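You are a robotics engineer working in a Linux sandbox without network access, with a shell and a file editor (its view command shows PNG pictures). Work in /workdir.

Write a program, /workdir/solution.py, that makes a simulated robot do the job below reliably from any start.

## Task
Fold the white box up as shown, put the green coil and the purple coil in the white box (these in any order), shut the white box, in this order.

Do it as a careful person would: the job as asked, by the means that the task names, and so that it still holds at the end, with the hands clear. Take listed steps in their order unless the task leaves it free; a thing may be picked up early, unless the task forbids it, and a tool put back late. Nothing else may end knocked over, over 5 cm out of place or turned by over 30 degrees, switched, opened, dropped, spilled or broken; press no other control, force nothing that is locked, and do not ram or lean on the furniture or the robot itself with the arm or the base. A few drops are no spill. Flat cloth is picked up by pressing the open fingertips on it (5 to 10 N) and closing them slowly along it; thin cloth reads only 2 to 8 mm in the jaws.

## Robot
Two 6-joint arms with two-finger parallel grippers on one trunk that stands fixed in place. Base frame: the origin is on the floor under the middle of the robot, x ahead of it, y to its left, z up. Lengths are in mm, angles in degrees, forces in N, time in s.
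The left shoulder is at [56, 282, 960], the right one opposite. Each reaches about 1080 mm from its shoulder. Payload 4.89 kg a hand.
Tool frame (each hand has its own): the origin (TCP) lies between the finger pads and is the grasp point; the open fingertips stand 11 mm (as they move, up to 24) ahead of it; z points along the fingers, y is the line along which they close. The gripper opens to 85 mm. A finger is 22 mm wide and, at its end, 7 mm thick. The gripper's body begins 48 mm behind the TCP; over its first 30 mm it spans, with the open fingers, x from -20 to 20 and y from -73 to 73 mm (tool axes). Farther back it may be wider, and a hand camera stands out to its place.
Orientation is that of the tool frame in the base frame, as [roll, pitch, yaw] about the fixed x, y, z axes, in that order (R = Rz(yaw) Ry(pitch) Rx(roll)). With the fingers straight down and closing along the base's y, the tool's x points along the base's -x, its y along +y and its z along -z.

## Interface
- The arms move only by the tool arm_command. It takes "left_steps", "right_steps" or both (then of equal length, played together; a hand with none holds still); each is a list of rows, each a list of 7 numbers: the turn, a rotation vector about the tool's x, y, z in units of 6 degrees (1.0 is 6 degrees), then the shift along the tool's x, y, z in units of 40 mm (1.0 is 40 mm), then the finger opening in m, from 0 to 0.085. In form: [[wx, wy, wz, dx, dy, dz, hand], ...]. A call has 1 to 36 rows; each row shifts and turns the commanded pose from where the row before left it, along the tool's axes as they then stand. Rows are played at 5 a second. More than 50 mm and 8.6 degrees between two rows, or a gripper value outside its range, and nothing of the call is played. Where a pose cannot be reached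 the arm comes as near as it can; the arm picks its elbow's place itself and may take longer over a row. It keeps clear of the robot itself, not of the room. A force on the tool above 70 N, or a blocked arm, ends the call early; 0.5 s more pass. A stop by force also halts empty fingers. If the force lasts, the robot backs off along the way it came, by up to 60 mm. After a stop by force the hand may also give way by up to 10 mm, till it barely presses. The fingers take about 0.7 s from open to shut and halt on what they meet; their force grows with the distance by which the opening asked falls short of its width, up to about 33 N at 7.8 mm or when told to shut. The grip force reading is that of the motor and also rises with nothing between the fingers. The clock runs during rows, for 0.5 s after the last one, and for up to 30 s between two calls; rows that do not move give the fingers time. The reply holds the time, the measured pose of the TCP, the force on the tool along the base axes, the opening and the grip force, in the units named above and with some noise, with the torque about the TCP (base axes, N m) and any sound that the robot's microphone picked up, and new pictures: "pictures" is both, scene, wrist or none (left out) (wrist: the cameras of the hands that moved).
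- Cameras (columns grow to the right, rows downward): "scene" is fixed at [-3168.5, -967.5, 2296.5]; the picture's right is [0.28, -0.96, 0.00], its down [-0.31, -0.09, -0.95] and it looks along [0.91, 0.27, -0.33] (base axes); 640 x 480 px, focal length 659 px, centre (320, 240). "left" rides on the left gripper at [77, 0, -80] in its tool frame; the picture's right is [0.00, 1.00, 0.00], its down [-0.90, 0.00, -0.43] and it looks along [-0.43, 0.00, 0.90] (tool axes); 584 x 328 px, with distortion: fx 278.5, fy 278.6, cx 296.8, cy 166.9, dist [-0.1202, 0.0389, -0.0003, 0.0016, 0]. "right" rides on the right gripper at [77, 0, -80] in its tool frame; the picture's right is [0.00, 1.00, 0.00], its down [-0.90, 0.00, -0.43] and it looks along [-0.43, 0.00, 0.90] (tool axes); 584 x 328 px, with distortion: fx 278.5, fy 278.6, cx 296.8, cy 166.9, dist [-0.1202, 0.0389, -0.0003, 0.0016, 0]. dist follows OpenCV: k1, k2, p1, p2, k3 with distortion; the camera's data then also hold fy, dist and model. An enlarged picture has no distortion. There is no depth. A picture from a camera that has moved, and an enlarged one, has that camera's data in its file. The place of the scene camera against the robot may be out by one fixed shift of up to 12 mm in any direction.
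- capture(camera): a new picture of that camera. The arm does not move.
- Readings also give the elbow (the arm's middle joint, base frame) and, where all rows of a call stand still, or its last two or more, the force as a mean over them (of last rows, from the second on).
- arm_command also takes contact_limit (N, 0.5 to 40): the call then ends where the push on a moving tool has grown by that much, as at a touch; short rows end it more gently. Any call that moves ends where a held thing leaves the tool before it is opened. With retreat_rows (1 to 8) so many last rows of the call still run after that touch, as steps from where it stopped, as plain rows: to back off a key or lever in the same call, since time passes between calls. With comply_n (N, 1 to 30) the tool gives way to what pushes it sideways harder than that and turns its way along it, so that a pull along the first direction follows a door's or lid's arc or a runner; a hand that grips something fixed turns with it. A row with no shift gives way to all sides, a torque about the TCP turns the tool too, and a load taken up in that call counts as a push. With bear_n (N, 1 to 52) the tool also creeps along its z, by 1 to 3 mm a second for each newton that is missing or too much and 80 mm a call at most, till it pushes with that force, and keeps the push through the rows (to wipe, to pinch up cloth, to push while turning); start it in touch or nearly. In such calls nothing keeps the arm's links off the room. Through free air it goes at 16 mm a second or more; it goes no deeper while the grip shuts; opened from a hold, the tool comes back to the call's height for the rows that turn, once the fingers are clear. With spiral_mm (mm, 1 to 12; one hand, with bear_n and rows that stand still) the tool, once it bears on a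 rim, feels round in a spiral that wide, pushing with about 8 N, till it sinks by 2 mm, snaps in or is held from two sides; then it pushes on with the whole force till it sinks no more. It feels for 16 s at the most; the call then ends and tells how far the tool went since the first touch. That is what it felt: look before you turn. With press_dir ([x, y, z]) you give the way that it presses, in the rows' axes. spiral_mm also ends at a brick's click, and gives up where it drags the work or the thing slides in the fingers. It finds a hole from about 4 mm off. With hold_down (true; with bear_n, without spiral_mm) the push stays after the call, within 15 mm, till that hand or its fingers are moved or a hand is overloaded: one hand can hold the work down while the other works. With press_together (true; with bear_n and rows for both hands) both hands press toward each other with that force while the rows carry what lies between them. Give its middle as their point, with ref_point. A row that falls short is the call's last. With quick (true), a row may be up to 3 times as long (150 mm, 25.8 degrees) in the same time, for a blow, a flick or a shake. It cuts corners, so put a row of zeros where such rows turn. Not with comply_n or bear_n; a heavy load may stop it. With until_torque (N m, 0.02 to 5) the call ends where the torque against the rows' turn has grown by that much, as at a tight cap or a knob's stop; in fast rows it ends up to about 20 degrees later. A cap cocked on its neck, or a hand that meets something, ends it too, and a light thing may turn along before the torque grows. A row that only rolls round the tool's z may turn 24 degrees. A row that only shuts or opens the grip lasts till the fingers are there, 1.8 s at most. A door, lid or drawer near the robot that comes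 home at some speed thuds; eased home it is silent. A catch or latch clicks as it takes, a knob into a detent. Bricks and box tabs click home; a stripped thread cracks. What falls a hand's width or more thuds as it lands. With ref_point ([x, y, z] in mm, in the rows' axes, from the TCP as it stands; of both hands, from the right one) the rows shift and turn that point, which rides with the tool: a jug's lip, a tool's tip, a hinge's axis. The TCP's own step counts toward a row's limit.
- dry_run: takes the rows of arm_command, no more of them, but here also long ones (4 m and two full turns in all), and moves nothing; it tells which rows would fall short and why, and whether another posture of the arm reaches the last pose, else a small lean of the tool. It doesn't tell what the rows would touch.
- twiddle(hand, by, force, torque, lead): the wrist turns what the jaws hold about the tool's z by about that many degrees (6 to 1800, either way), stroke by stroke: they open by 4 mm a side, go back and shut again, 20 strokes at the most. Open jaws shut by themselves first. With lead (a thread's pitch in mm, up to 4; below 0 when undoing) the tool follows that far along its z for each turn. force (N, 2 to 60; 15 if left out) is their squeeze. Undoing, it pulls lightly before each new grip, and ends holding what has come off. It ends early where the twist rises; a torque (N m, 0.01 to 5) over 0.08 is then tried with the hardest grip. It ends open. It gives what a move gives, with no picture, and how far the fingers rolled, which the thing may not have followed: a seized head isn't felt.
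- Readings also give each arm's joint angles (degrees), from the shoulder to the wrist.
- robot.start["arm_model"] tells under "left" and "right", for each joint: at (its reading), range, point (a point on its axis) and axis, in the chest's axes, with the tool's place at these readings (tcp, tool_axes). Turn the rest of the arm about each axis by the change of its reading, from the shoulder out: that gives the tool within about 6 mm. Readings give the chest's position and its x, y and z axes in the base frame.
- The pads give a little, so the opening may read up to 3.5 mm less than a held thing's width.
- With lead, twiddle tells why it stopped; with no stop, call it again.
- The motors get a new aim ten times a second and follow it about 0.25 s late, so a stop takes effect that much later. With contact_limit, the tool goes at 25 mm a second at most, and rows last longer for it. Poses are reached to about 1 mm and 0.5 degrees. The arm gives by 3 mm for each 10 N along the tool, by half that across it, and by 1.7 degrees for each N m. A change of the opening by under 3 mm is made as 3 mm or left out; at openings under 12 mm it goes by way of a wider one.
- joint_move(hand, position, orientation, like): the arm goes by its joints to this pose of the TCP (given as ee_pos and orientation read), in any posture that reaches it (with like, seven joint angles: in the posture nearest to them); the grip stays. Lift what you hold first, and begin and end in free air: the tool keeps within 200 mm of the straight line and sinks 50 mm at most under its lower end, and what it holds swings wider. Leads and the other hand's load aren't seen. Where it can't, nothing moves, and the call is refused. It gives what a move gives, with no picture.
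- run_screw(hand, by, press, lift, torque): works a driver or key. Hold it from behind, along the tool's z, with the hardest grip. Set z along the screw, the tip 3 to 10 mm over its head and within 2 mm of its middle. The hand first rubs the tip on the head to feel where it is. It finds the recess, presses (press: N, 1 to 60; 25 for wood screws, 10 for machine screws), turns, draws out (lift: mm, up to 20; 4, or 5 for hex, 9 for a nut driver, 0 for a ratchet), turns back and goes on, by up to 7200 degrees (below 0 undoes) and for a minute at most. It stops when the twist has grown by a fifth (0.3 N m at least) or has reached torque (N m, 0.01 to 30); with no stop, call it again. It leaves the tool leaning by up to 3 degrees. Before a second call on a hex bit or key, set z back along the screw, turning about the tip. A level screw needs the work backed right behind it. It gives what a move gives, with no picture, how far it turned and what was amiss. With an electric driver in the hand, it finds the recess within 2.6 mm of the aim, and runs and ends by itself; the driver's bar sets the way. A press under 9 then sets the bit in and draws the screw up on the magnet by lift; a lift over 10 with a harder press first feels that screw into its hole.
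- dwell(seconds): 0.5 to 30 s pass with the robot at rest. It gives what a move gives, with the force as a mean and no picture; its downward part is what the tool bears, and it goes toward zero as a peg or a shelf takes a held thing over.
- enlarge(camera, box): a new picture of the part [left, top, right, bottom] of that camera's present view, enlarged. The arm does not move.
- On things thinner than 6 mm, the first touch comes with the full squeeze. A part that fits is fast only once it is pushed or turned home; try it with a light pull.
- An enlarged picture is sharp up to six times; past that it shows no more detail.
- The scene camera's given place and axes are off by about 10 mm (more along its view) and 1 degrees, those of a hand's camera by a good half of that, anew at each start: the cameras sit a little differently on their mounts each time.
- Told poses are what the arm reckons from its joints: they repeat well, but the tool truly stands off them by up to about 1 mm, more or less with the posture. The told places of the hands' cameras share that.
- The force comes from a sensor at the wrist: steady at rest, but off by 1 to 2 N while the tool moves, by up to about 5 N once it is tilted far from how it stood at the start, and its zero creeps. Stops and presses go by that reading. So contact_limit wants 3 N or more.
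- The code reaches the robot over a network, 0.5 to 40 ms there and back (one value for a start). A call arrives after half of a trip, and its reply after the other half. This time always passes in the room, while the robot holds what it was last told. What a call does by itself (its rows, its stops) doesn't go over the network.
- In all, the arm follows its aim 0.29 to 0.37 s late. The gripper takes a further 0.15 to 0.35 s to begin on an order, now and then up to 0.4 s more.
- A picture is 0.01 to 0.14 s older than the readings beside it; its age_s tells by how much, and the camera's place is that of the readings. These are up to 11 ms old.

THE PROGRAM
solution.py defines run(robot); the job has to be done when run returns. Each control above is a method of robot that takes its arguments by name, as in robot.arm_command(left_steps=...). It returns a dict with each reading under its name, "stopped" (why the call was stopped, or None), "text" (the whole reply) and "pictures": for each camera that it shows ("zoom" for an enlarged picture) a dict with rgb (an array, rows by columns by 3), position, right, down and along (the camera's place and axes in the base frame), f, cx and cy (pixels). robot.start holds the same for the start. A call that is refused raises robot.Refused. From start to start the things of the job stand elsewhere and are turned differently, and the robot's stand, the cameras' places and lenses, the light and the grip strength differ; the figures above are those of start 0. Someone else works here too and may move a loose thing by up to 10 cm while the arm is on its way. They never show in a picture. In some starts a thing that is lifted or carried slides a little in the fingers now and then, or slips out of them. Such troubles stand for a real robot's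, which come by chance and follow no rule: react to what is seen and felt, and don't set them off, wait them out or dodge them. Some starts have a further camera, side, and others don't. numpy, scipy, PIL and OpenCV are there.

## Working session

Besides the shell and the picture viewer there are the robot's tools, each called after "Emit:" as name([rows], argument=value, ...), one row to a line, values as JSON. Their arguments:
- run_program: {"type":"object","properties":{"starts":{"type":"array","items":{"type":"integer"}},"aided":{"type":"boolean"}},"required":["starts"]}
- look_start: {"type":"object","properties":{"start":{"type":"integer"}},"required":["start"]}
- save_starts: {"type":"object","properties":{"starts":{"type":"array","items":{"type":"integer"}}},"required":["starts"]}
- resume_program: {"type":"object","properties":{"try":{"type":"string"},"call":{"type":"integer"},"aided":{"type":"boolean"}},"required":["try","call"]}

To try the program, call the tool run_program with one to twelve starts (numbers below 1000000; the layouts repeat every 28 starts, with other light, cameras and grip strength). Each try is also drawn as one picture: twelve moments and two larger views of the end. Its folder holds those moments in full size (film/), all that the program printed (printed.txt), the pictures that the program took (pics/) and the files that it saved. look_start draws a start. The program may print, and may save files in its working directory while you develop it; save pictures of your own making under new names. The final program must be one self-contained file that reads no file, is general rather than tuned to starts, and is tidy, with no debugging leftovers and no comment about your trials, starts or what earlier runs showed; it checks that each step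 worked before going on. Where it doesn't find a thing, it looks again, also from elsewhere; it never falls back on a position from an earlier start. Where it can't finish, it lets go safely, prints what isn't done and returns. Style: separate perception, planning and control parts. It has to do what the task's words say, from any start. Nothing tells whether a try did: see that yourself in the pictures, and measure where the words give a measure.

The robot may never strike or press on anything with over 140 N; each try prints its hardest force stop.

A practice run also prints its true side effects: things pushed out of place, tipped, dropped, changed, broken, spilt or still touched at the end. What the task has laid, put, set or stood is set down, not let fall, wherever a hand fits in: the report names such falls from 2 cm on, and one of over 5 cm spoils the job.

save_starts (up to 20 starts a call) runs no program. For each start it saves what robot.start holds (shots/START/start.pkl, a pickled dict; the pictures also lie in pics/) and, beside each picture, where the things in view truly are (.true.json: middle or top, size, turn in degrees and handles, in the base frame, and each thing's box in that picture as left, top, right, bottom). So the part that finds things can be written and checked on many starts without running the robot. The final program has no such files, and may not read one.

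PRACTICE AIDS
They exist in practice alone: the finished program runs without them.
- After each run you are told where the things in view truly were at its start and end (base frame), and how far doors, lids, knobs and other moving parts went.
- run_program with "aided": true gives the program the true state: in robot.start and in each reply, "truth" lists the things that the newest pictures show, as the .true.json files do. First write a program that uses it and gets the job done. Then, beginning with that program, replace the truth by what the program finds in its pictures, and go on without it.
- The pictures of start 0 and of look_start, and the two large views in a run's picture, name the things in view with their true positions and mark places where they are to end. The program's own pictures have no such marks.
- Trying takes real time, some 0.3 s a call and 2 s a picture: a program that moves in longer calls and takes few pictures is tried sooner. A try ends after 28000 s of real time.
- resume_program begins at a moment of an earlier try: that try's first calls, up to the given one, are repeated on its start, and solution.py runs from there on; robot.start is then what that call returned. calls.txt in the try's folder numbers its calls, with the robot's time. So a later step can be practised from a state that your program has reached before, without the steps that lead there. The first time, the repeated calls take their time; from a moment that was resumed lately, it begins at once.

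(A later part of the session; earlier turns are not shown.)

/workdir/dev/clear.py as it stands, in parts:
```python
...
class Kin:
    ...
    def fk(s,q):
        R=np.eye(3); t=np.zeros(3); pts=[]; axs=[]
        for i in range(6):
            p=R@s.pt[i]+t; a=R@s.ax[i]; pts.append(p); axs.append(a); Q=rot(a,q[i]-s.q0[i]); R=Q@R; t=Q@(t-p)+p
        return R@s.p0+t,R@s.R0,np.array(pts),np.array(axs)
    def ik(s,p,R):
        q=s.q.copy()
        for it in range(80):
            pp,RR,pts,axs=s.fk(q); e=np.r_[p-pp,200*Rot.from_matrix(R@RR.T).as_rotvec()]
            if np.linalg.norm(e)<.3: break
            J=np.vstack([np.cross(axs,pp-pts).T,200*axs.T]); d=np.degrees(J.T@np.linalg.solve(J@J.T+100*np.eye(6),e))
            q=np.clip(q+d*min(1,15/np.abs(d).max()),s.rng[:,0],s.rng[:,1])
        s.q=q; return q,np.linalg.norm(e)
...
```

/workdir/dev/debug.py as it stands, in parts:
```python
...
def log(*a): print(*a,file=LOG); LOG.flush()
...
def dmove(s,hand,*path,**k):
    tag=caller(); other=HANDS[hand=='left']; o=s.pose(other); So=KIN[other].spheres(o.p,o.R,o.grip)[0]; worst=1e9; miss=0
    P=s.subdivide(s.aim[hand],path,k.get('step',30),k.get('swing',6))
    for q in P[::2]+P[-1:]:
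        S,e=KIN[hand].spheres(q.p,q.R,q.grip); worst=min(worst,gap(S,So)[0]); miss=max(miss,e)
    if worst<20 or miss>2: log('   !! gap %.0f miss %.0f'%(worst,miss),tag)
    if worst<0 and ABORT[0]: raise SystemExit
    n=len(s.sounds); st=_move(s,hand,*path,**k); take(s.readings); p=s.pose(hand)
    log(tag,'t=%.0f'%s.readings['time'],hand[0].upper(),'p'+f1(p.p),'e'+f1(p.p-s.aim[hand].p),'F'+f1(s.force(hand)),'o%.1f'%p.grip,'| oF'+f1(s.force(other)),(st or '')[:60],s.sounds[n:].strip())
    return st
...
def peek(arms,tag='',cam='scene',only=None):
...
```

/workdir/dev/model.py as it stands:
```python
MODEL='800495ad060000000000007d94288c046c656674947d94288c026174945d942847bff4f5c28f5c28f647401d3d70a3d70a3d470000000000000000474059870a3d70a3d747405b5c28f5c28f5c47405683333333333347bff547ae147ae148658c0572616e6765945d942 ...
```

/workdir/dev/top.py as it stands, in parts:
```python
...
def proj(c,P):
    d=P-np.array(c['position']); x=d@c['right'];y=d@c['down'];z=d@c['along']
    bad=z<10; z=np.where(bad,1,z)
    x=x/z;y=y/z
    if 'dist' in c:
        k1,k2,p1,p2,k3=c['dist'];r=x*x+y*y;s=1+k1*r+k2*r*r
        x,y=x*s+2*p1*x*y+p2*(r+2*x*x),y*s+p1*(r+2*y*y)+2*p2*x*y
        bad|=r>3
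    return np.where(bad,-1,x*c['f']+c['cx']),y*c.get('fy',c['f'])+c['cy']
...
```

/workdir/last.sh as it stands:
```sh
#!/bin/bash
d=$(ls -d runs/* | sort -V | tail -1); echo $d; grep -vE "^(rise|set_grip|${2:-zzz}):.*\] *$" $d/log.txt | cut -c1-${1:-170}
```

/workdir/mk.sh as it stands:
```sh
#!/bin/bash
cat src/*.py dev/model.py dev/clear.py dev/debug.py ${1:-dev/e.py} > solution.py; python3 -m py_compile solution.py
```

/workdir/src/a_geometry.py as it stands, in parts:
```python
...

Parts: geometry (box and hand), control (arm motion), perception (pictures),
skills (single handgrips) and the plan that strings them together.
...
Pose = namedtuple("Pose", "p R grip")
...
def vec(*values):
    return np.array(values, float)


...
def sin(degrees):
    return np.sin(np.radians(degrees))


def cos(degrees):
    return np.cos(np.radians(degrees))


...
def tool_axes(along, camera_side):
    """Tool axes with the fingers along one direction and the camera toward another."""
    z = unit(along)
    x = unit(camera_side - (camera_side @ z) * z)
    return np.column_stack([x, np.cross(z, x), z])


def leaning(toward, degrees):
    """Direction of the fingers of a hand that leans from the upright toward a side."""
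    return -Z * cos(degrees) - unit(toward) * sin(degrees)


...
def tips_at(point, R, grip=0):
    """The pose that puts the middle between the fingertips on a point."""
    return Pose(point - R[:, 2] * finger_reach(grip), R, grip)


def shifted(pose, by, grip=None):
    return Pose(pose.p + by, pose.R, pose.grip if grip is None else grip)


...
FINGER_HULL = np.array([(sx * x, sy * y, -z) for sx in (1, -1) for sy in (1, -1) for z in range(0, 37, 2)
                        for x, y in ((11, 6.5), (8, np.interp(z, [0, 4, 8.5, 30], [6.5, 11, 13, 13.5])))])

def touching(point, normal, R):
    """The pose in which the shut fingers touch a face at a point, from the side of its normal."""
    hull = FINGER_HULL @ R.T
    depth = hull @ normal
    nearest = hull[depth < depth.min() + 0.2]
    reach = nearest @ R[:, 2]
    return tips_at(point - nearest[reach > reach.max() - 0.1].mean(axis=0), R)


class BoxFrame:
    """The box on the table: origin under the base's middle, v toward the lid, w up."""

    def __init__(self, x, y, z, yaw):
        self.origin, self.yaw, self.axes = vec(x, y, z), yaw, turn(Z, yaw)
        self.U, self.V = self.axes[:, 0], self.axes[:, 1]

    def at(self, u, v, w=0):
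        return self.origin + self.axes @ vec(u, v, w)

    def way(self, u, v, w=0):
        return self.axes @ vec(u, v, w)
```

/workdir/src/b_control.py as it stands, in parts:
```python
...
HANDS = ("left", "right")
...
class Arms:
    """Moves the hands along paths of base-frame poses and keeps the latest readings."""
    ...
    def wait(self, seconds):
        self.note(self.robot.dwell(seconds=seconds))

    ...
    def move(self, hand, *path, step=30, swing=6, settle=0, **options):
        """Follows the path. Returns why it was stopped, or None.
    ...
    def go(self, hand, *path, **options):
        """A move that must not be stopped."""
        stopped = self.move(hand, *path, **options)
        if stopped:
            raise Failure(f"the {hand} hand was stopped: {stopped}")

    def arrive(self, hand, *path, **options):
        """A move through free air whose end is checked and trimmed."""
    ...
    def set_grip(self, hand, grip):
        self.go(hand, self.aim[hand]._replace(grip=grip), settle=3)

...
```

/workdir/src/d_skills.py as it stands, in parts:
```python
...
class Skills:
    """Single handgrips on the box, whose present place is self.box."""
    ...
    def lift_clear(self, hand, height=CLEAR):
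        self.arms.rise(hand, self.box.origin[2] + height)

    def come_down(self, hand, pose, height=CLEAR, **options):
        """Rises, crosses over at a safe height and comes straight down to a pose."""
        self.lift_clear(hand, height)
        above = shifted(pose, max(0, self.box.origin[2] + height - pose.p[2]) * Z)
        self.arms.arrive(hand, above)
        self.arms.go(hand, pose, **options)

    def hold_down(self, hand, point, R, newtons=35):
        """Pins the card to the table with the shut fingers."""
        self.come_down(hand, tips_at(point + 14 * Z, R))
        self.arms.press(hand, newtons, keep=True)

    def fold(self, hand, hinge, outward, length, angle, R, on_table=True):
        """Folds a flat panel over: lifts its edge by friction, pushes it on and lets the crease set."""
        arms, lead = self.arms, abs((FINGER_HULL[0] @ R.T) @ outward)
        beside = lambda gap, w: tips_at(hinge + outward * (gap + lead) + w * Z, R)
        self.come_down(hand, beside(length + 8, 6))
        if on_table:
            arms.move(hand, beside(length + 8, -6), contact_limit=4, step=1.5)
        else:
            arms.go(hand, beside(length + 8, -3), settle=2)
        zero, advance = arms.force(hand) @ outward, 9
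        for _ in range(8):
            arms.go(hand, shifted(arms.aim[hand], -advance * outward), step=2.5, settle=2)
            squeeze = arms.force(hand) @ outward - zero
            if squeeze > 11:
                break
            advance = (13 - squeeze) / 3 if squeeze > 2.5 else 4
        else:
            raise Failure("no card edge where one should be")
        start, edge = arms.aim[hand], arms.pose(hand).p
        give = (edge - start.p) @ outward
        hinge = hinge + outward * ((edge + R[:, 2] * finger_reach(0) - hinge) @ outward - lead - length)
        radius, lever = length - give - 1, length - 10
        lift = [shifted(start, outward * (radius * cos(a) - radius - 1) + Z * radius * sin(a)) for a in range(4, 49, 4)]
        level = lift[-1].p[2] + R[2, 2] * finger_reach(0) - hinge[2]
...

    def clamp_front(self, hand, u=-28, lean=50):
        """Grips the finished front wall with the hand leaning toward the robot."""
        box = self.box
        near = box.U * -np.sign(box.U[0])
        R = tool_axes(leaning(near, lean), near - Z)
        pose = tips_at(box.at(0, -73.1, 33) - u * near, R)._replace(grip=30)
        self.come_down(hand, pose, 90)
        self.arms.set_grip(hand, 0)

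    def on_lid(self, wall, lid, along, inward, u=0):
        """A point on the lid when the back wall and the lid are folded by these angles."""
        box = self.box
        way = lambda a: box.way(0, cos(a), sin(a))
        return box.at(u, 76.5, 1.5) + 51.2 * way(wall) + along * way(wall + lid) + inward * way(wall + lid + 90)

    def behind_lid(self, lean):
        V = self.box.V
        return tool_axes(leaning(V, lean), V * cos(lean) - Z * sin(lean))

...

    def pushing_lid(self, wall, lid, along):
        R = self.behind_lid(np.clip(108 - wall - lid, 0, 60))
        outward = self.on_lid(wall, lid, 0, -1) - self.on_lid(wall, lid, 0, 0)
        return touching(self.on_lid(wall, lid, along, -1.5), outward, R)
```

View /tmp/s.png

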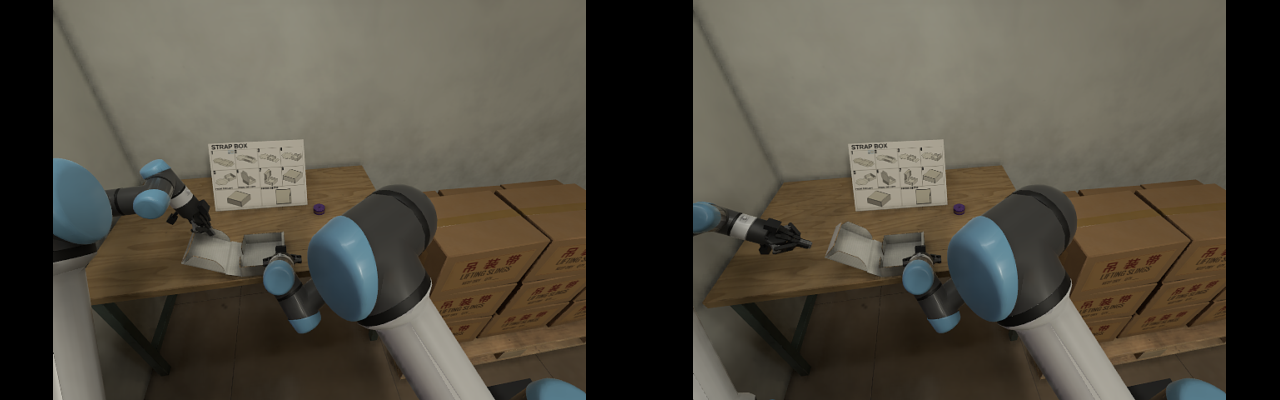

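```bash
cd /workdir; cat > dev/off.py <<'E'
import glob,os
_o=os.getcwd(); 
_src=''.join(open(f).read() for f in sorted(glob.glob('/workdir/src/*.py'))+['/workdir/dev/model.py','/workdir/dev/clear.py','/workdir/dev/debug.py'])
os.chdir('/tmp'); exec(compile(_src,'/tmp/all.py','exec')); open('/tmp/all.py','w').write(_src); os.chdir(_o)
_m=pickle.loads(bytes.fromhex(MODEL))
for h in HANDS: KIN[h]=Kin(_m[h],vec(0,0,960))
np.set_printoptions(precision=1,suppress=True,linewidth=150)
E
python3 - <<'E'
exec(open('dev/off.py').read())
s=Skills(None); s.box=BoxFrame(675,82,740,-2); k=KIN['left']
for l in (0,20,40,50,55,60):
    q,e=k.ik(vec(690,401,857),s.behind_lid(l)); print(l,q,round(e,1),k.fk(q)[2][2:].round().tolist())
import sys; sys.path.insert(0,'dev'); from top import proj
T=[]
for n in range(28):
    st=pickle.load(open(f'shots/{n}/start.pkl','rb')); out=np.zeros((110,190,3),np.uint8)
    xs,ys=np.meshgrid(np.linspace(1350,480,110),np.linspace(1000,-500,190),indexing='ij'); P=np.dstack([xs,ys,np.full_like(xs,740)])
    for nm in ('left','side','scene'):
        c=st['pictures'].get(nm)
        if c is None: continue
        u,v=proj({**c,**{k:np.array(c[k]) for k in('right','down','along')}},P); im=cv2.remap(c['rgb'],u.astype('f4'),v.astype('f4'),1); ok=im.sum(2)>0
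        if nm=='left' or np.linalg.norm(np.array(c['position'])-[800,0,740])<2500: out[ok]=im[ok]
    for y in (500,600,700,800): cv2.line(out,(int((1000-y)/1500*189),0),(int((1000-y)/1500*189),110),(255,0,0) if y==600 else (0,255,255),1)
    cv2.putText(out,str(n),(160,15),0,.5,(255,255,0)); T.append(out[...,::-1])
cv2.imwrite('/tmp/s.png',cv2.vconcat([cv2.hconcat(T[i:i+7]) for i in range(0,28,7)]))
E
```

```text
0 [ -10.5   28.4   98.4  126.8   90.  -102.5] 0.0 [[260.0, 450.0, 1334.0], [568.0, 508.0, 1099.0], [592.0, 383.0, 1099.0], [690.0, 401.0, 999.0]]
20 [ -17.9   29.3   97.3  119.6   71.2 -111.1] 0.0 [[260.0, 477.0, 1331.0], [559.0, 574.0, 1097.0], [598.0, 453.0, 1097.0], [692.0, 449.0, 990.0]]
40 [ -24.    33.    94.6  107.4   54.7 -122.5] 0.0 [[274.0, 508.0, 1316.0], [558.0, 634.0, 1077.0], [610.0, 518.0, 1077.0], [693.0, 492.0, 966.0]]
50 [ -26.4   35.9   92.4   98.7   47.6 -130.1] 0.1 [[286.0, 524.0, 1304.0], [562.0, 661.0, 1062.0], [618.0, 548.0, 1062.0], [694.0, 510.0, 948.0]]
55 [ -27.4   37.5   90.9   93.4   44.5 -134.5] 0.0 [[293.0, 533.0, 1297.0], [566.0, 674.0, 1053.0], [624.0, 561.0, 1053.0], [694.0, 517.0, 938.0]]
60 [ -28.3   39.4   89.2   87.5   41.6 -139.4] 0.0 [[301.0, 542.0, 1288.0], [571.0, 687.0, 1044.0], [631.0, 575.0, 1044.0], [694.0, 524.0, 928.0]]
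```

View /tmp/s.png

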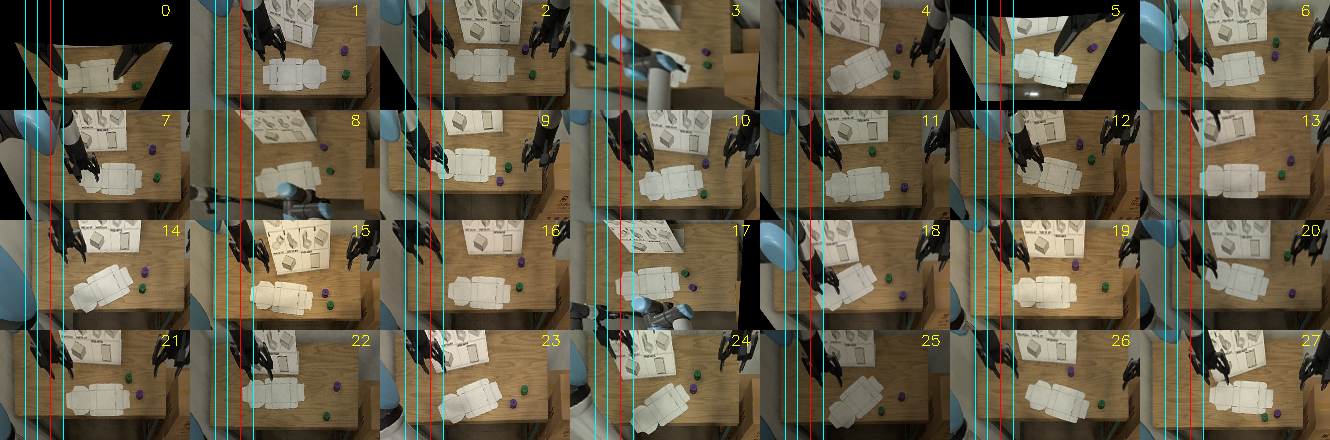

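```bash
cd /workdir
python3 - <<'E'
s=open('dev/debug.py').read()
s=s.replace("miss=max(miss,e)\n","miss=max(miss,e); wall=max(wall,abs(KIN[hand].fk(KIN[hand].q)[2][2:,1]).max())\n").replace("worst=1e9; miss=0","worst=1e9; miss=0; wall=0")
s=s.replace("if worst<20 or miss>2: log('   !! gap %.0f miss %.0f'%(worst,miss),tag)","if worst<20 or miss>2 or wall>640: log('   !! gap %.0f miss %.0f wall %.0f'%(worst,miss,wall),tag)")
open('dev/debug.py','w').write(s)
s=open('src/d_skills.py').read()
i=s.index("    def pushing_lid")
s=s[:i]+'''    def pushing_lid(self, wall, lid, along=124):
        """The upright fingers behind the lid's free end."""
        R = self.behind_lid(0)
        point = self.on_lid(wall, lid, along, -1.5)
        if wall + lid < 90:
            edge = self.on_lid(wall, lid, 143, 0) + 1.5 * self.box.V
            point = edge - (143 - along) * Z
        return tips_at(point + 11 * self.box.V, R)
'''
open('src/d_skills.py','w').write(s)
E
grep -n "468" runs/041_start2/calls.txt
cat > dev/e.py <<'E'
def run(robot):
    arms=Arms(robot); s=Skills(arms); B=s.box=peek(arms); h='left'; arms.aim['right']=arms.aim['right']._replace(grip=0)
    p=s.pushing_lid(30,0)
    s.come_down(h,p,210); peek(arms)
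    for a,c in(((30,0),(60,8)),((60,8),(75,20)),((75,20),(90,35)),((90,35),(90,50))):
        arms.go(h,*[s.pushing_lid(*x) for x in np.linspace(a,c,6)[1:]],settle=2); peek(arms)
    arms.set_grip('right',30); a=arms.aim['right']; arms.go('right',shifted(a,-70*a.R[:,2]),shifted(a,-70*a.R[:,2]-100*B.V)); peek(arms)
    a=arms.aim[h]; top=a.p[2]-24.5-740
    for w in (110,90,75,65,58,54,51):
        arms.go(h,shifted(a,(w-top)*Z),settle=2,step=6); peek(arms)
    arms.wait(8)
    for w in (60,120):
        arms.go(h,shifted(a,(w-top)*Z),settle=2,step=6); peek(arms)
    arms.wait(10); peek(arms)
E
./mk.sh
```

```text
271:271 468.2 s arm_command
272:272 468.2 s capture
```

Emit:
resume_program(try="041_start2", call=272, aided=true)

```text
start 2: the program ran to its end; ended at 520 s after 36 calls; force stops 0; side effects: strap box lid is still touched; picture: runs/042_start2/film.png
truly, at the start (base frame, mm): white box middle [804.0, 107.0, 741.0], turned -2.0 degrees; coil middle [717.0, -217.0, 752.0], turned 16.0 degrees; white box inside top [804.0, 109.0, 743.0], turned -2.0 degrees; coil middle [910.0, -164.0, 752.0], turned 82.0 degrees; white box left lid wing middle [720.0, 312.0, 741.0], turned to 0.0 degrees (shut 90.0, open 0.0); white box left back ear middle [706.0, 212.0, 741.0], turned to 0.0 degrees (shut 90.0, open 0.0); white box left side middle [702.0, 111.0, 741.0], turned to -0.0 degrees (shut 90.0, open 0.0); white box lid middle [812.0, 306.0, 741.0], turned to 0.0 degrees (shut 90.0, open 0.0); white box back wall middle [808.0, 209.0, 741.0], turned to -0.0 degrees (shut 90.0, open 0.0); white box lid flap middle [815.0, 398.0, 741.0], turned to 0.0 degrees (shut 90.0, open 0.0); white box left front ear middle [699.0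, 8.0, 741.0], turned to -0.0 degrees (shut 90.0, open 0.0); white box right lid wing middle [903.0, 306.0, 741.0], turned to 0.0 degrees (shut 90.0, open 0.0); white box right back ear middle [910.0, 205.0, 741.0], turned to 0.0 degrees (shut 90.0, open 0.0); white box inner wall middle [798.0, -53.0, 741.0], turned to 0.0 degrees (shut 90.0, open 0.0); white box wall top middle [799.0, -24.0, 741.0], turned to -0.0 degrees (shut 90.0, open 0.0)
truly, at the end (base frame, mm): white box middle [673.0, 42.0, 742.0], turned -5.0 degrees; coil middle [717.0, -217.0, 752.0], turned 16.0 degrees; white box inside top [673.0, 43.0, 743.0], turned -5.0 degrees; coil middle [910.0, -164.0, 752.0], turned 82.0 degrees; white box lid middle [677.0, 78.0, 842.0], turned to 57.4 degrees (shut 90.0, open 0.0); white box lid flap middle [671.0, 14.0, 877.0], turned to 93.0 degrees (shut 90.0, open 0.0); white box left lid wing middle [606.0, 69.0, 831.0], turned to 96.8 degrees (shut 90.0, open 0.0); white box right lid wing middle [747.0, 56.0, 830.0], turned to 90.9 degrees (shut 90.0, open 0.0); white box left front ear middle [620.0, -27.0, 767.0], turned to 89.6 degrees (shut 90.0, open 0.0); white box wall top middle [667.0, -32.0, 792.0], turned to 93.7 degrees (shut 90.0, open 0.0); white box back wall middle [681.0, 123.0, 767.0], turned to 77.6 degrees (shut 90.0, open 0.0); white box front wall middle [666.0, -35.0, 767.0], turned to 89.5 degrees (shut 90.0, open 0.0); white box left back ear middle [632.0, 119.0, 767.0], turned to 88.9 degrees (shut 90.0, open 0.0); white box right back ear middle [728.0, 111.0, 767.0], turned to 88.9 degrees (shut 90.0, open 0.0); white box inner wall middle [667.0, -28.0, 767.0], turned to 85.5 degrees (shut 90.0, open 0.0); white box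 left side middle [597.0, 49.0, 767.0], turned to 90.0 degrees (shut 90.0, open 0.0)
truly, parts that move: white box left lid wing turns from 90 (shut) to 0 (open) degrees: 0 at the start, 0 to 97.5 on the way, 96.8 at the end; white box left back ear turns from 90 (shut) to 0 (open) degrees: 0 at the start, 0 to 90 on the way, 88.9 at the end; white box left side turns from 90 (shut) to 0 (open) degrees: -0 at the start, -0 to 91.4 on the way, 90 at the end; white box lid turns from 90 (shut) to 0 (open) degrees: 0 at the start, -1.3 to 76 on the way, 57.4 at the end; white box back wall turns from 90 (shut) to 0 (open) degrees: -0 at the start, -0 to 90.5 on the way, 77.6 at the end; white box lid flap turns from 90 (shut) to 0 (open) degrees: 0 at the start, 0 to 96.4 on the way, 93 at the end; white box left front ear turns from 90 (shut) to 0 (open) degrees: -0 at the start, -0 to 89.6 on the way, 89.6 at the end; white box right lid wing turns from 90 (shut) to 0 (open) degrees: 0 at the start, 0 to 97.6 on the way, 90.9 at the end
```

```bash
cd /workdir; ./last.sh 170 come_down | sed 's/fw.*iw8[0-9.]*//'
```

```text
runs/042_start2
  LOOK  675,82,742 y-2 t0 ls90 rs90 lbe86 rbe86 wt92 iw88 bw40 llw97 rlw91 lf96
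  LOOK  675,81,742 y-2 t0 ls90 rs90 lbe86 rbe86 wt92 iw88 bw40 llw97 rlw91 lf96
run:416 t=474 L p[681.1,249.6,923.3] e[0.2,-0.5,-0.7] F[0.3,1.3,0.2] o0.0 | oF[-1.1,2.0,0.9]  
  LOOK  675,81,742 y-2 t0 ls90 rs90 lbe88 rbe88 wt92 iw88 bw64 L2 llw97 rlw91 lf96
run:416 t=476 L p[678.6,173.0,937.8] e[0.4,-0.4,-1.3] F[0.5,1.7,0.4] o0.0 | oF[-1.2,1.8,0.9]  
  LOOK  675,81,742 y-2 t0 ls90 rs90 lbe89 rbe89 wt92 iw88 bw85 L6 llw97 rlw91 lf96
run:416 t=478 L p[676.3,98.9,918.6] e[0.7,-0.7,-1.1] F[0.5,2.2,0.3] o0.0 | oF[-1.4,1.2,0.9]  
  LOOK  675,81,742 y-2 t1 ls90 rs90 lbe90 rbe90 wt92 iw88 bw90 L34 llw97 rlw91 lf96
run:416 t=480 L p[675.0,75.0,897.9] e[0.2,-0.5,-0.2] F[0.3,2.2,0.7] o0.0 | oF[-1.3,1.4,0.9]  
  LOOK  675,81,742 y-2 t0 ls90 rs90 lbe90 rbe90 wt92 iw88 bw90 L49 llw97 rlw91 lf96
run:417 t=484 R p[569.0,-88.2,834.3] e[0.1,0.0,0.1] F[-1.0,2.1,0.7] o30.4 | oF[0.4,1.8,0.8]  
  LOOK  676,77,741 y-5 t0 ls90 rs90 lbe90 rbe90  bw90 L48 llw97 rlw91 lf96
run:420 t=486 L p[674.9,74.9,874.4] e[0.1,-0.6,-0.1] F[0.3,1.4,1.4] o0.0 | oF[-0.9,2.5,0.9]  
  LOOK  676,76,741 y-5 t0 ls90 rs90 lbe90 rbe90  bw90 L58 llw97 rlw91 lf96
run:420 t=488 L p[675.0,74.9,854.1] e[0.2,-0.6,-0.4] F[0.0,1.2,1.4] o0.0 | oF[-0.9,2.5,0.9]  
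  LOOK  676,76,741 y-5 t0 ls90 rs90 lbe90 rbe90  bw90 L68 llw97 rlw91 lf96
run:420 t=490 L p[674.9,74.6,845.2] e[0.1,-0.9,5.7] F[-3.0,2.8,14.8] o0.0 | oF[-0.9,2.5,1.0]  
  LOOK  676,76,741 y-5 t0 ls90 rs90 lbe90 rbe90  bw90 L73 llw97 rlw91 lf96
run:420 t=492 L p[674.9,75.1,844.7] e[0.1,-0.4,15.2] F[-8.5,5.8,34.0] o0.0 | oF[-0.9,2.5,1.0]  
  LOOK  676,76,741 y-5 t0 ls90 rs90 lbe90 rbe90  bw90 L73 llw97 rlw91 lf96
run:420 t=493 L p[675.3,75.9,844.5] e[0.5,0.4,22.0] F[-13.1,9.0,48.7] o0.0 | oF[-1.0,2.5,0.9]  
  LOOK  676,76,741 y-5 t0 ls90 rs90 lbe90 rbe90  bw89 L75 llw97 rlw91 lf94
run:420 t=494 L p[675.3,75.9,844.4] e[0.5,0.4,25.9] F[-14.9,10.8,55.2] o0.0 | oF[-0.9,2.5,0.9]  
  LOOK  677,76,741 y-5 t0 ls90 rs90 lbe90 rbe90  bw89 L75 llw97 rlw91 lf94
run:420 t=496 L p[675.4,76.0,844.3] e[0.6,0.5,28.8] F[-16.8,12.1,61.5] o0.0 | oF[-0.9,2.5,0.9]  
  LOOK  677,76,741 y-5 t0 ls90 rs90 lbe90 rbe90  bw89 L75 llw97 rlw91 lf94
run:423 t=506 L p[675.8,76.1,844.2] e[1.0,0.6,19.7] F[-9.4,10.5,45.2] o0.0 | oF[-0.9,2.6,0.9]  
  LOOK  677,75,741 y-5 t0 ls90 rs90 lbe90 rbe90  bw88 L76 llw97 rlw91 lf93
run:423 t=509 L p[674.9,75.2,884.1] e[0.1,-0.3,-0.4] F[-0.1,1.5,0.0] o0.0 | oF[-1.0,2.5,1.0]  
  LOOK  673,42,741 y-5 t0 ls90 rs90 lbe89 rbe89 wt94 iw86 bw78 L57 llw97 rlw91 lf93
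  LOOK  673,42,741 y-5 t0 ls90 rs90 lbe89 rbe89  bw78 L57 llw97 rlw91 lf93
```

```bash
cd /workdir; grep -nE " 48[5-9]\." runs/042_start2/calls.txt | tr '\n' ';'
cat > dev/e.py <<'E'
def run(robot):
    arms=Arms(robot); s=Skills(arms); B=s.box=peek(arms); h='left'
    arms.move(h,shifted(arms.aim[h],-30*Z),contact_limit=4,step=2); peek(arms)
    arms.go(h,shifted(arms.aim[h],-2*Z),settle=2)
    R=tool_axes(leaning(-B.V,55),-B.V+Z); R=tool_axes(leaning(-B.V,55),-B.U)
    at=lambda v:touching(B.at(0,v,68),-B.V,R)
    arms.go('right',shifted(at(-90),-50*B.V+30*Z)); arms.arrive('right',at(-80))
    for v in (-71,-68,-65,-62):
        arms.go('right',at(v),settle=2,step=2); peek(arms)
    arms.move(h,shifted(arms.aim[h],-8*Z),contact_limit=4,step=2); peek(arms)
    arms.go('right',at(-100),at(-160)); peek(arms)
    arms.move(h,shifted(arms.aim[h],-40*Z),contact_limit=10,step=2); peek(arms)
    arms.go(h,shifted(arms.aim[h],-5*Z),settle=2); peek(arms)
    arms.wait(10)
    for i in range(4):
        arms.go(h,shifted(arms.aim[h],6*Z),settle=2,step=3); peek(arms)
    arms.wait(20); peek(arms)
E
./mk.sh
```

```text
288:288 486.3 s arm_command;289:289 486.4 s capture;290:290 488.3 s arm_command;291:291 488.4 s capture;
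```

Emit:
resume_program(try="042_start2", call=291, aided=true)

```text
start 2: the program ran to its end; ended at 548 s after 33 calls; force stops 0; side effects: strap box lid is still touched; picture: runs/043_start2/film.png
truly, at the start (base frame, mm): white box middle [804.0, 107.0, 741.0], turned -2.0 degrees; coil middle [717.0, -217.0, 752.0], turned 16.0 degrees; white box inside top [804.0, 109.0, 743.0], turned -2.0 degrees; coil middle [910.0, -164.0, 752.0], turned 82.0 degrees; white box left lid wing middle [720.0, 312.0, 741.0], turned to 0.0 degrees (shut 90.0, open 0.0); white box left back ear middle [706.0, 212.0, 741.0], turned to 0.0 degrees (shut 90.0, open 0.0); white box left side middle [702.0, 111.0, 741.0], turned to -0.0 degrees (shut 90.0, open 0.0); white box lid middle [812.0, 306.0, 741.0], turned to 0.0 degrees (shut 90.0, open 0.0); white box back wall middle [808.0, 209.0, 741.0], turned to -0.0 degrees (shut 90.0, open 0.0); white box lid flap middle [815.0, 398.0, 741.0], turned to 0.0 degrees (shut 90.0, open 0.0); white box left front ear middle [699.0, 8.0, 741.0], turned to -0.0 degrees (shut 90.0, open 0.0); white box right lid wing middle [903.0, 306.0, 741.0], turned to 0.0 degrees (shut 90.0, open 0.0); white box right back ear middle [910.0, 205.0, 741.0], turned to 0.0 degrees (shut 90.0, open 0.0); white box inner wall middle [798.0, -53.0, 741.0], turned to 0.0 degrees (shut 90.0, open 0.0); white box wall top middle [799.0, -24.0, 741.0], turned to -0.0 degrees (shut 90.0, open 0.0)
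truly, at the end (base frame, mm): white box middle [677.0, 76.0, 741.0], turned -5.0 degrees; coil middle [910.0, -164.0, 752.0], turned 82.0 degrees; white box lid middle [677.0, 85.0, 804.0], turned to 83.8 degrees (shut 90.0, open 0.0); white box lid flap middle [671.0, 15.0, 795.0], turned to 99.4 degrees (shut 90.0, open 0.0); white box wall top middle [670.0, 3.0, 792.0], turned to 90.6 degrees (shut 90.0, open 0.0); white box left lid wing middle [607.0, 85.0, 786.0], turned to 96.8 degrees (shut 90.0, open 0.0); white box right lid wing middle [748.0, 72.0, 785.0], turned to 90.9 degrees (shut 90.0, open 0.0); white box inner wall middle [670.0, 7.0, 767.0], turned to 88.6 degrees (shut 90.0, open 0.0); white box front wall middle [670.0, 0.0, 767.0], turned to 89.4 degrees (shut 90.0, open 0.0); white box left side middle [600.0, 83.0, 767.0], turned to 90.0 degrees (shut 90.0, open 0.0); white box right side middle [753.0, 69.0, 767.0], turned to 90.0 degrees (shut 90.0, open 0.0); white box back wall middle [684.0, 154.0, 767.0], turned to 86.8 degrees (shut 90.0, open 0.0); white box right front ear middle [717.0, -1.0, 767.0], turned to 89.6 degrees (shut 90.0, open 0.0); white box left back ear middle [635.0, 154.0, 767.0], turned to 89.4 degrees (shut 90.0, open 0.0); white box right back ear middle [731.0, 145.0, 767.0], turned to 89.4 degrees (shut 90.0, open 0.0); leaflet middle [1068.0, 89.0, 873.0], turned -92.0 degrees
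truly, parts that move: white box left lid wing turns from 90 (shut) to 0 (open) degrees: 0 at the start, 0 to 97.5 on the way, 96.8 at the end; white box left back ear turns from 90 (shut) to 0 (open) degrees: 0 at the start, 0 to 90 on the way, 89.4 at the end; white box left side turns from 90 (shut) to 0 (open) degrees: -0 at the start, -0 to 90 on the way, 90 at the end; white box lid turns from 90 (shut) to 0 (open) degrees: 0 at the start, -1.1 to 92.9 on the way, 83.8 at the end; white box back wall turns from 90 (shut) to 0 (open) degrees: -0 at the start, -0 to 90.5 on the way, 86.8 at the end; white box lid flap turns from 90 (shut) to 0 (open) degrees: 0 at the start, 0 to 102.8 on the way, 99.4 at the end; white box left front ear turns from 90 (shut) to 0 (open) degrees: -0 at the start, -0 to 89.8 on the way, 89.6 at the end; white box right lid wing turns from 90 (shut) to 0 (open) degrees: 0 at the start, 0 to 90.9 on the way, 90.9 at the end
```

```bash
cd /workdir; ./last.sh 170 come_down | sed 's/fw.*iw8[0-9.]*//'
```

```text
runs/043_start2
  LOOK  676,76,741 y-5 t0 ls90 rs90 lfe90 rfe90 lbe90  bw90 L68 llw97 rlw91 lf96
run:413 t=490 L p[674.9,74.8,846.1] e[0.0,0.0,0.0] F[0.5,1.6,1.5] o0.0 | oF[-1.2,2.5,0.9] stopped in row 6 (left hand): the force on the tool changed  
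  LOOK  676,76,741 y-5 t0 ls90 rs90 lfe90 rfe90 lbe90  bw90 L73 llw97 rlw91 lf96
run:414 t=492 L p[674.9,74.8,845.9] e[0.0,0.0,1.8] F[-0.3,1.8,4.6] o0.0 | oF[-0.9,2.5,1.0]  
run:417 t=495 R p[661.4,-88.1,846.9] e[-0.3,-0.9,0.2] F[-1.7,-1.7,-0.6] o0.0 | oF[-0.7,1.6,4.9]  
run:417 t=496 R p[666.4,-27.5,817.0] e[-0.6,-0.1,0.3] F[-1.2,-1.6,-0.1] o0.0 | oF[-0.5,1.3,4.4]  
run:419 t=498 R p[667.2,-18.8,816.7] e[-0.5,-0.3,-0.0] F[-1.1,-2.1,-0.4] o0.0 | oF[-0.4,1.9,4.7]  
  LOOK  676,76,741 y-5 t0 ls90 rs90 lfe90 rfe90 lbe90  bw90 L73 llw97 rlw91 lf96
run:419 t=500 R p[667.8,-15.9,816.6] e[-0.2,-0.4,-0.1] F[-1.2,-1.8,-0.5] o0.0 | oF[-0.3,1.9,4.7]  
  LOOK  676,76,741 y-5 t0 ls90 rs90 lfe90 rfe90 lbe90  bw90 L73 llw97 rlw91 lf96
run:419 t=501 R p[668.0,-12.8,816.8] e[-0.3,-0.3,0.1] F[-1.3,-2.2,-0.3] o0.0 | oF[-0.3,1.9,4.7]  
  LOOK  676,76,741 y-5 t0 ls90 rs90 lfe90 rfe90 lbe90  bw90 L73 llw97 rlw91 lf96
run:419 t=503 R p[668.6,-10.0,816.8] e[0.1,-0.5,0.1] F[-1.1,-2.4,-0.7] o0.0 | oF[0.7,2.0,1.5]  
  LOOK  676,76,741 y-5 t0 ls90 rs90 lfe90 rfe90 lbe90  bw90 L74 llw97 rlw91 lf102
run:420 t=505 L p[675.0,74.5,836.7] e[0.1,-0.3,0.6] F[0.0,1.4,2.3] o0.0 | oF[-1.0,-2.6,-0.8]  
  LOOK  676,76,741 y-5 t0 ls90 rs90 lfe90 rfe90 lbe90  bw90 L79 llw97 rlw91 lf103
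run:421 t=506 R p[659.6,-106.9,817.0] e[-0.4,0.2,0.3] F[-1.2,-1.4,-0.4] o0.0 | oF[0.0,1.5,1.1]  
  LOOK  676,76,741 y-5 t0 ls90 rs90 lfe90 rfe90 lbe90  bw90 L79 llw97 rlw91 lf100
run:422 t=510 L p[675.2,74.4,815.2] e[0.0,0.0,0.0] F[0.4,0.6,1.6] o0.0 | oF[-1.3,-1.3,-0.2] stopped in row 15 (left hand): the force on the tool changed 
  LOOK  676,76,741 y-5 t0 ls90 rs90 lfe90 rfe90 lbe90  bw90 L92 llw97 rlw91 lf100
run:423 t=511 L p[675.2,74.7,814.8] e[0.0,0.3,4.6] F[-2.1,1.1,10.4] o0.0 | oF[-1.4,-1.3,-0.2]  
  LOOK  676,76,741 y-5 t0 ls90 rs90 lfe90 rfe90 lbe90  bw90 L93 llw97 rlw91 lf99
run:426 t=523 L p[675.1,74.6,816.2] e[-0.1,0.2,0.0] F[0.2,1.4,1.1] o0.0 | oF[-1.3,-1.3,-0.2]  
  LOOK  677,76,741 y-5 t0 ls90 rs90 lfe90 rfe90 lbe90  bw90 L92 llw97 rlw91 lf99
run:426 t=525 L p[675.3,74.5,821.6] e[0.1,0.1,-0.6] F[-0.2,1.5,0.3] o0.0 | oF[-1.4,-1.3,-0.2]  
  LOOK  677,76,741 y-5 t0 ls90 rs90 lfe90 rfe90 lbe90  bw90 L88 llw97 rlw91 lf99
run:426 t=526 L p[675.3,74.8,828.0] e[0.1,0.4,-0.2] F[-0.2,1.8,0.3] o0.0 | oF[-1.4,-1.4,-0.2]  
  LOOK  677,76,742 y-5 t0 ls90 rs90 lfe90 rfe90 lbe90  bw89 L86 llw97 rlw91 lf99
run:426 t=528 L p[675.3,74.9,834.1] e[0.1,0.5,-0.1] F[0.0,1.5,0.2] o0.0 | oF[-1.3,-1.4,-0.2]  
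  LOOK  677,76,741 y-5 t0 ls90 rs90 lfe90 rfe90 lbe89  bw87 L84 llw97 rlw91 lf99
  LOOK  677,76,741 y-5 t0 ls90 rs90 lfe90 rfe90 lbe89  bw87 L84 llw97 rlw91 lf99
```

```bash
cd /workdir
python3 - <<'E'
s=open('src/a_geometry.py').read()
i=s.index("def touching")
s=s[:i]+'''def touching(point, normal, R):
    """The pose in which the shut fingers touch a face at a point, from the side of its normal."""
    hull = FINGER_HULL @ R.T
    depth = hull @ normal
    nearest = hull[depth < depth.min() + 0.2]
    reach = nearest @ R[:, 2]
    return tips_at(point - nearest[reach > reach.max() - 0.1].mean(axis=0), R)


class BoxFrame:
    """The box on the table: origin under the base's middle, v toward the lid, w up.

    The box is symmetric, so u is always taken away from the robot.
    """

    def __init__(self, x, y, z, yaw):
        self.origin, self.yaw = vec(x, y, z), yaw
        self.V = vec(-sin(yaw), cos(yaw), 0)
        self.U = vec(cos(yaw), sin(yaw), 0) * (1 if cos(yaw) > 0 else -1)

    def way(self, u, v, w=0):
        return u * self.U + v * self.V + w * Z

    def at(self, u, v, w=0):
        return self.origin + self.way(u, v, w)
'''
open('src/a_geometry.py','w').write(s)
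s=open('src/d_skills.py').read()
s=s.replace("R, on_table=True):","R, on_table=True, force=10):").replace("squeeze > 11:","squeeze > force - 1.5:").replace("(13 - squeeze) / 3 if","(force - squeeze) / 2.5 if")
i=s.index("    def clamp_front")
s=s[:i]+'''    def clamp_front(self, hand):
        """Grips the finished front wall with the hand leaning toward the robot."""
        box = self.box
        R = tool_axes(leaning(-box.U, 50), -box.U - Z)
        self.come_down(hand, tips_at(box.at(-28, -73.1, 33), R)._replace(grip=30), 90)
        self.arms.set_grip(hand, 0)

    def on_lid(self, wall, lid, along, inward, u=0):
        """A point on the lid when the back wall and the lid are folded by these angles."""
        box = self.box
        way = lambda a: box.way(0, cos(a), sin(a))
        return box.at(u, 76.5, 1.5) + 51.2 * way(wall) + along * way(wall + lid) + inward * way(wall + lid + 90)

    def raise_lid(self, hand):
        """Stands the back wall and the lid up by the far wing and lets the crease set."""
        arms, box = self.arms, self.box

        def holding(wall, grip=0, back=0):
            lengthwise, inward = box.way(0, cos(wall), sin(wall)), box.way(0, -sin(wall), cos(wall))
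            wing = inward * cos(7) - box.U * sin(7)
            R = tool_axes(-wing * cos(50) - lengthwise * sin(50), lengthwise)
            return Pose(self.on_lid(wall, 0, 85, 0, 72) + 22 * wing - R[:, 2] * (12 + back), R, grip)

        self.come_down(hand, holding(0, 26, 50))
        arms.go(hand, holding(0, 26))
        arms.set_grip(hand, 0); peek(arms)
        arms.go(hand, *map(holding, np.linspace(6, 90, 15))); peek(arms)
        arms.wait(6)
        arms.go(hand, *map(holding, np.linspace(84, 48, 7)))
        arms.set_grip(hand, 26)
        arms.go(hand, holding(48, 26, 70)); peek(arms)

    def behind_lid(self, point, lean, grip=0):
        """The hand leaning back, with the tip of its front finger's pad on a point."""
        box = self.box
        R = tool_axes(leaning(box.V, lean), -box.U)
        return tips_at(point + grip / 2 * box.way(0, cos(lean), -sin(lean)), R, grip)

    def pushing_lid(self, wall, lid, along, lean, grip=0):
        """The front finger against the outside of the lid, or against its free end while it leans far back."""
        slope = 180 - wall - lid - lean
        if slope > 90:
            R = self.behind_lid(self.box.origin, lean).R
            back = self.box.way(0, cos(lean), -sin(lean))
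            return self.behind_lid(self.on_lid(wall, lid, 143, 0) + (143 - along) * R[:, 2] + 14.5 * back, lean)
        bulge = max(y * sin(slope) - z * cos(slope) for y, z in ((0, 0), (6.5, 0), (11, 4), (13, 8.5)))
        return self.behind_lid(self.on_lid(wall, lid, along, -1.5 - bulge), lean, grip)

    def straddling(self, lid, back=0):
        """The open hand with one fingertip behind the back wall and the other on the lid."""
        slope, grip = 90 - lid, 70
        lean = slope + np.degrees(np.arcsin((1.5 - 2.5 * sin(slope) + 14 * cos(slope)) / grip))
        stop = self.box.at(0, 79 + back, 38.7)
        return self.behind_lid(stop - grip * self.box.way(0, cos(lean), -sin(lean)), lean, grip)
'''
open('src/d_skills.py','w').write(s)
E
cat > dev/e.py <<'E'
def run(robot):
    arms=Arms(robot); s=Skills(arms); B=s.box=peek(arms); h='left'
    DOWN=tool_axes(-Z,-X)
    s.lift_clear(h,150); arms.go(h,Pose(B.at(0,330,150),DOWN,0))
    Rh=tool_axes(leaning(-B.V,30),-B.V-Z)
    s.hold_down('right',B.at(0,150,3),Rh); B=s.box=peek(arms)
    s.fold(h,B.at(0,270.5),B.V,42.5,122,tool_axes(-Z,B.V)); B=s.box=peek(arms)
    s.fold(h,B.at(72,222),B.U,43,165,DOWN); B=s.box=peek(arms)
    s.fold(h,B.at(-72,222),-B.U,43,165,DOWN,on_table=False); B=s.box=peek(arms)
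    arms.go(h,Pose(B.at(0,330,150),DOWN,0))
    s.lift_clear('right',150); B=s.box=peek(arms)
    s.clamp_front('right'); s.raise_lid(h); B=s.box=peek(arms)
    s.come_down(h,s.pushing_lid(28,0,124,25),210); peek(arms)
    W=[(28,0,124,25),(60,3,124,25),(85,8,124,25),(90,35,124,25),(90,52,124,25)]
    arms.go(h,*[s.pushing_lid(*x) for a,c in zip(W,W[1:]) for x in np.linspace(a,c,6)[1:]],settle=2); peek(arms)
    arms.go(h,s.pushing_lid(90,52,54,25),step=10); peek(arms)
    arms.go(h,*[s.pushing_lid(90,52,54,25,g) for g in np.linspace(7,70,10)],settle=3); peek(arms)
    arms.go(h,s.pushing_lid(90,52,56,38,70),s.straddling(52),settle=2); peek(arms)
    arms.set_grip('right',30); a=arms.aim['right']; arms.go('right',shifted(a,-70*a.R[:,2]),shifted(a,-70*a.R[:,2]-100*B.V)); peek(arms)
    arms.go(h,*map(s.straddling,(58,64,70)),settle=2); peek(arms)
E
./mk.sh
```

```text
(no output)
```

Emit:
resume_program(try="036_start2", call=188, aided=true)

```text
start 2: the program ran to its end; ended at 466 s after 78 calls; force stops 0; side effects: none; picture: runs/044_start2/film.png
truly, at the start (base frame, mm): white box middle [804.0, 107.0, 741.0], turned -2.0 degrees; coil middle [717.0, -217.0, 752.0], turned 16.0 degrees; white box inside top [804.0, 109.0, 743.0], turned -2.0 degrees; coil middle [910.0, -164.0, 752.0], turned 82.0 degrees; white box left lid wing middle [720.0, 312.0, 741.0], turned to 0.0 degrees (shut 90.0, open 0.0); white box left back ear middle [706.0, 212.0, 741.0], turned to 0.0 degrees (shut 90.0, open 0.0); white box left side middle [702.0, 111.0, 741.0], turned to -0.0 degrees (shut 90.0, open 0.0); white box lid middle [812.0, 306.0, 741.0], turned to 0.0 degrees (shut 90.0, open 0.0); white box back wall middle [808.0,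 209.0, 741.0], turned to -0.0 degrees (shut 90.0, open 0.0); white box lid flap middle [815.0, 398.0, 741.0], turned to 0.0 degrees (shut 90.0, open 0.0); white box left front ear middle [699.0, 8.0, 741.0], turned to -0.0 degrees (shut 90.0, open 0.0); white box right lid wing middle [903.0, 306.0, 741.0], turned to 0.0 degrees (shut 90.0, open 0.0); white box right back ear middle [910.0, 205.0, 741.0], turned to 0.0 degrees (shut 90.0, open 0.0); white box inner wall middle [798.0, -53.0, 741.0], turned to 0.0 degrees (shut 90.0, open 0.0); white box wall top middle [799.0, -24.0, 741.0], turned to -0.0 degrees (shut 90.0, open 0.0)
truly, at the end (base frame, mm): white box middle [676.0, 80.0, 742.0], turned -2.0 degrees; coil middle [717.0, -217.0, 752.0], turned 16.0 degrees; white box inside top [676.0, 82.0, 743.0], turned -2.0 degrees; coil middle [910.0, -164.0, 752.0], turned 82.0 degrees; white box right back ear middle [726.0, 155.0, 766.0], turned to 83.2 degrees (shut 90.0, open 0.0); white box left back ear middle [631.0, 158.0, 766.0], turned to 83.6 degrees (shut 90.0, open 0.0); white box back wall middle [679.0, 182.0, 741.0], turned to -0.0 degrees (shut 90.0, open 0.0); white box right side middle [752.0, 78.0, 767.0], turned to 91.2 degrees (shut 90.0, open 0.0); white box left side middle [600.0, 83.0, 767.0], turned to 91.4 degrees (shut 90.0, open 0.0); white box wall top middle [673.0, 7.0, 792.0], turned to 91.0 degrees (shut 90.0, open 0.0); white box left front ear middle [627.0, 8.0, 766.0], turned to 89.6 degrees (shut 90.0, open 0.0); white box inner wall middle [673.0, 11.0, 767.0], turned to 88.1 degrees (shut 90.0, open 0.0); white box front wall middle [673.0, 3.0, 767.0], turned to 89.5 degrees (shut 90.0, open 0.0); white box lid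 middle [683.0, 279.0, 741.0], turned to 0.0 degrees (shut 90.0, open 0.0); white box left lid wing middle [613.0, 285.0, 761.0], turned to 96.6 degrees (shut 90.0, open 0.0); white box right lid wing middle [774.0, 279.0, 742.0], turned to 0.2 degrees (shut 90.0, open 0.0)
truly, parts that move: white box left lid wing turns from 90 (shut) to 0 (open) degrees: 0 at the start, 0 to 162.2 on the way, 96.6 at the end; white box left back ear turns from 90 (shut) to 0 (open) degrees: 0 at the start, 0 to 83.6 on the way, 83.6 at the end; white box left side turns from 90 (shut) to 0 (open) degrees: -0 at the start, -0 to 91.4 on the way, 91.4 at the end; white box lid turns from 90 (shut) to 0 (open) degrees: 0 at the start, 0 to 0.1 on the way, 0 at the end; white box back wall turns from 90 (shut) to 0 (open) degrees: -0 at the start, -0.1 to 0.1 on the way, -0 at the end; white box lid flap turns from 90 (shut) to 0 (open) degrees: 0 at the start, 0 to 119.3 on the way, 69.9 at the end; white box left front ear turns from 90 (shut) to 0 (open) degrees: -0 at the start, -0 to 89.6 on the way, 89.6 at the end; white box right lid wing turns from 90 (shut) to 0 (open) degrees: 0 at the start, 0 to 1.2 on the way, 0.2 at the end
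```

```bash
cd /workdir; ./last.sh 150 "come_down|fold|raise_lid|press" | sed 's/fw.*iw8[0-9.]*//'
```

```text
runs/044_start2
  LOOK  674,80,742 y-1 t0 ls91 rs91 lbe84 rbe83 
run:428 t=310 L p[680.4,410.1,889.6] e[0.6,0.2,-0.4] F[0.0,0.2,0.4] o0.0 | oF[0.1,-0.1,0.1]  
  LOOK  674,80,742 y-1 t0 ls91 rs91 lbe84 rbe83 
fold:260 t=326 L p[680.6,411.4,764.9] e[0.0,0.0,0.0] F[0.0,0.8,2.0] o0.0 | oF[-9.2,-6.5,33.9] stopped in row 6 (left hand): the force on the tool chan
  LOOK max 674,80,742 y-1 t0 ls91 rs91 lbe84 rbe83  lf119
  LOOK  674,80,742 y-1 t0 ls91 rs91 lbe84 rbe83  lf70
fold:260 t=355 L p[812.5,298.8,765.0] e[0.0,0.0,0.0] F[0.1,1.0,1.6] o0.0 | oF[-8.7,-5.9,34.4] stopped in row 7 (left hand): the force on the tool chan
  LOOK max 675,80,742 y-1 t0 ls91 rs91 lbe84 rbe83  lf70
  LOOK  675,80,742 y-1 t0 ls91 rs91 lbe84 rbe83  lf70
  LOOK max 676,80,742 y-2 t0 ls91 rs91 lbe84 rbe83  llw162
  LOOK  676,80,742 y-2 t0 ls91 rs91 lbe84 rbe83  llw97 lf70
run:434 t=404 L p[686.7,409.9,889.7] e[-0.8,0.1,-0.3] F[0.1,0.9,0.1] o0.0 | oF[-1.3,-3.1,34.4]  
  LOOK  675,80,742 y-2 t0 ls91 rs91 lbe84 rbe83  llw97 lf70
  LOOK  676,81,742 y-2 t0 ls91 rs91 lbe84 rbe83  llw97 lf70
  LOOK  676,80,742 y-2 t0 ls91 rs91 lbe84 rbe83  llw97
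  LOOK  676,80,742 y-2 t0 ls91 rs91 lbe84 rbe83  llw97 lf70
  LOOK  676,80,742 y-2 t0 ls91 rs91 lbe84 rbe83  llw97 lf70
  LOOK  676,80,742 y-2 t0 ls91 rs91 lbe84 rbe83  llw97 lf70
run:439 t=452 L p[674.9,71.6,893.3] e[-0.8,0.6,-0.3] F[0.4,0.8,-0.7] o0.0 | oF[-0.9,2.2,1.3]  
  LOOK  676,80,742 y-2 t0 ls91 rs91 lbe84 rbe83  llw97 lf70
run:440 t=454 L p[677.3,126.4,850.4] e[-0.3,0.3,-0.1] F[0.3,0.8,-0.6] o0.0 | oF[-0.8,2.3,1.0]  
  LOOK  676,80,742 y-2 t0 ls91 rs91 lbe84 rbe83  llw97 lf70
run:441 t=458 L p[678.5,154.9,828.0] e[-0.1,0.5,-0.4] F[0.4,0.7,-0.6] o69.9 | oF[-0.8,2.1,1.1]  
  LOOK  676,80,742 y-2 t0 ls91 rs91 lbe84 rbe83  llw97 lf70
run:442 t=460 L p[678.0,147.3,815.4] e[-0.3,0.2,-0.1] F[1.0,-0.0,-1.2] o69.9 | oF[-1.0,2.2,0.9]  
  LOOK  676,81,742 y-2 t0 ls91 rs91 lbe84 rbe83  llw97 lf70
run:443 t=464 R p[569.3,-89.4,834.2] e[0.7,0.1,0.4] F[-1.0,2.2,1.1] o30.4 | oF[1.1,0.1,-1.5]  
  LOOK  676,80,742 y-2 t0 ls91 rs91 lbe84 rbe83  llw97 lf70
run:444 t=466 L p[678.2,137.9,811.1] e[0.2,0.3,0.1] F[0.6,0.9,-1.2] o69.9 | oF[-0.9,2.5,1.2]  
  LOOK  676,80,742 y-2 t0 ls91 rs91 lbe84 rbe83  llw97 lf70
```

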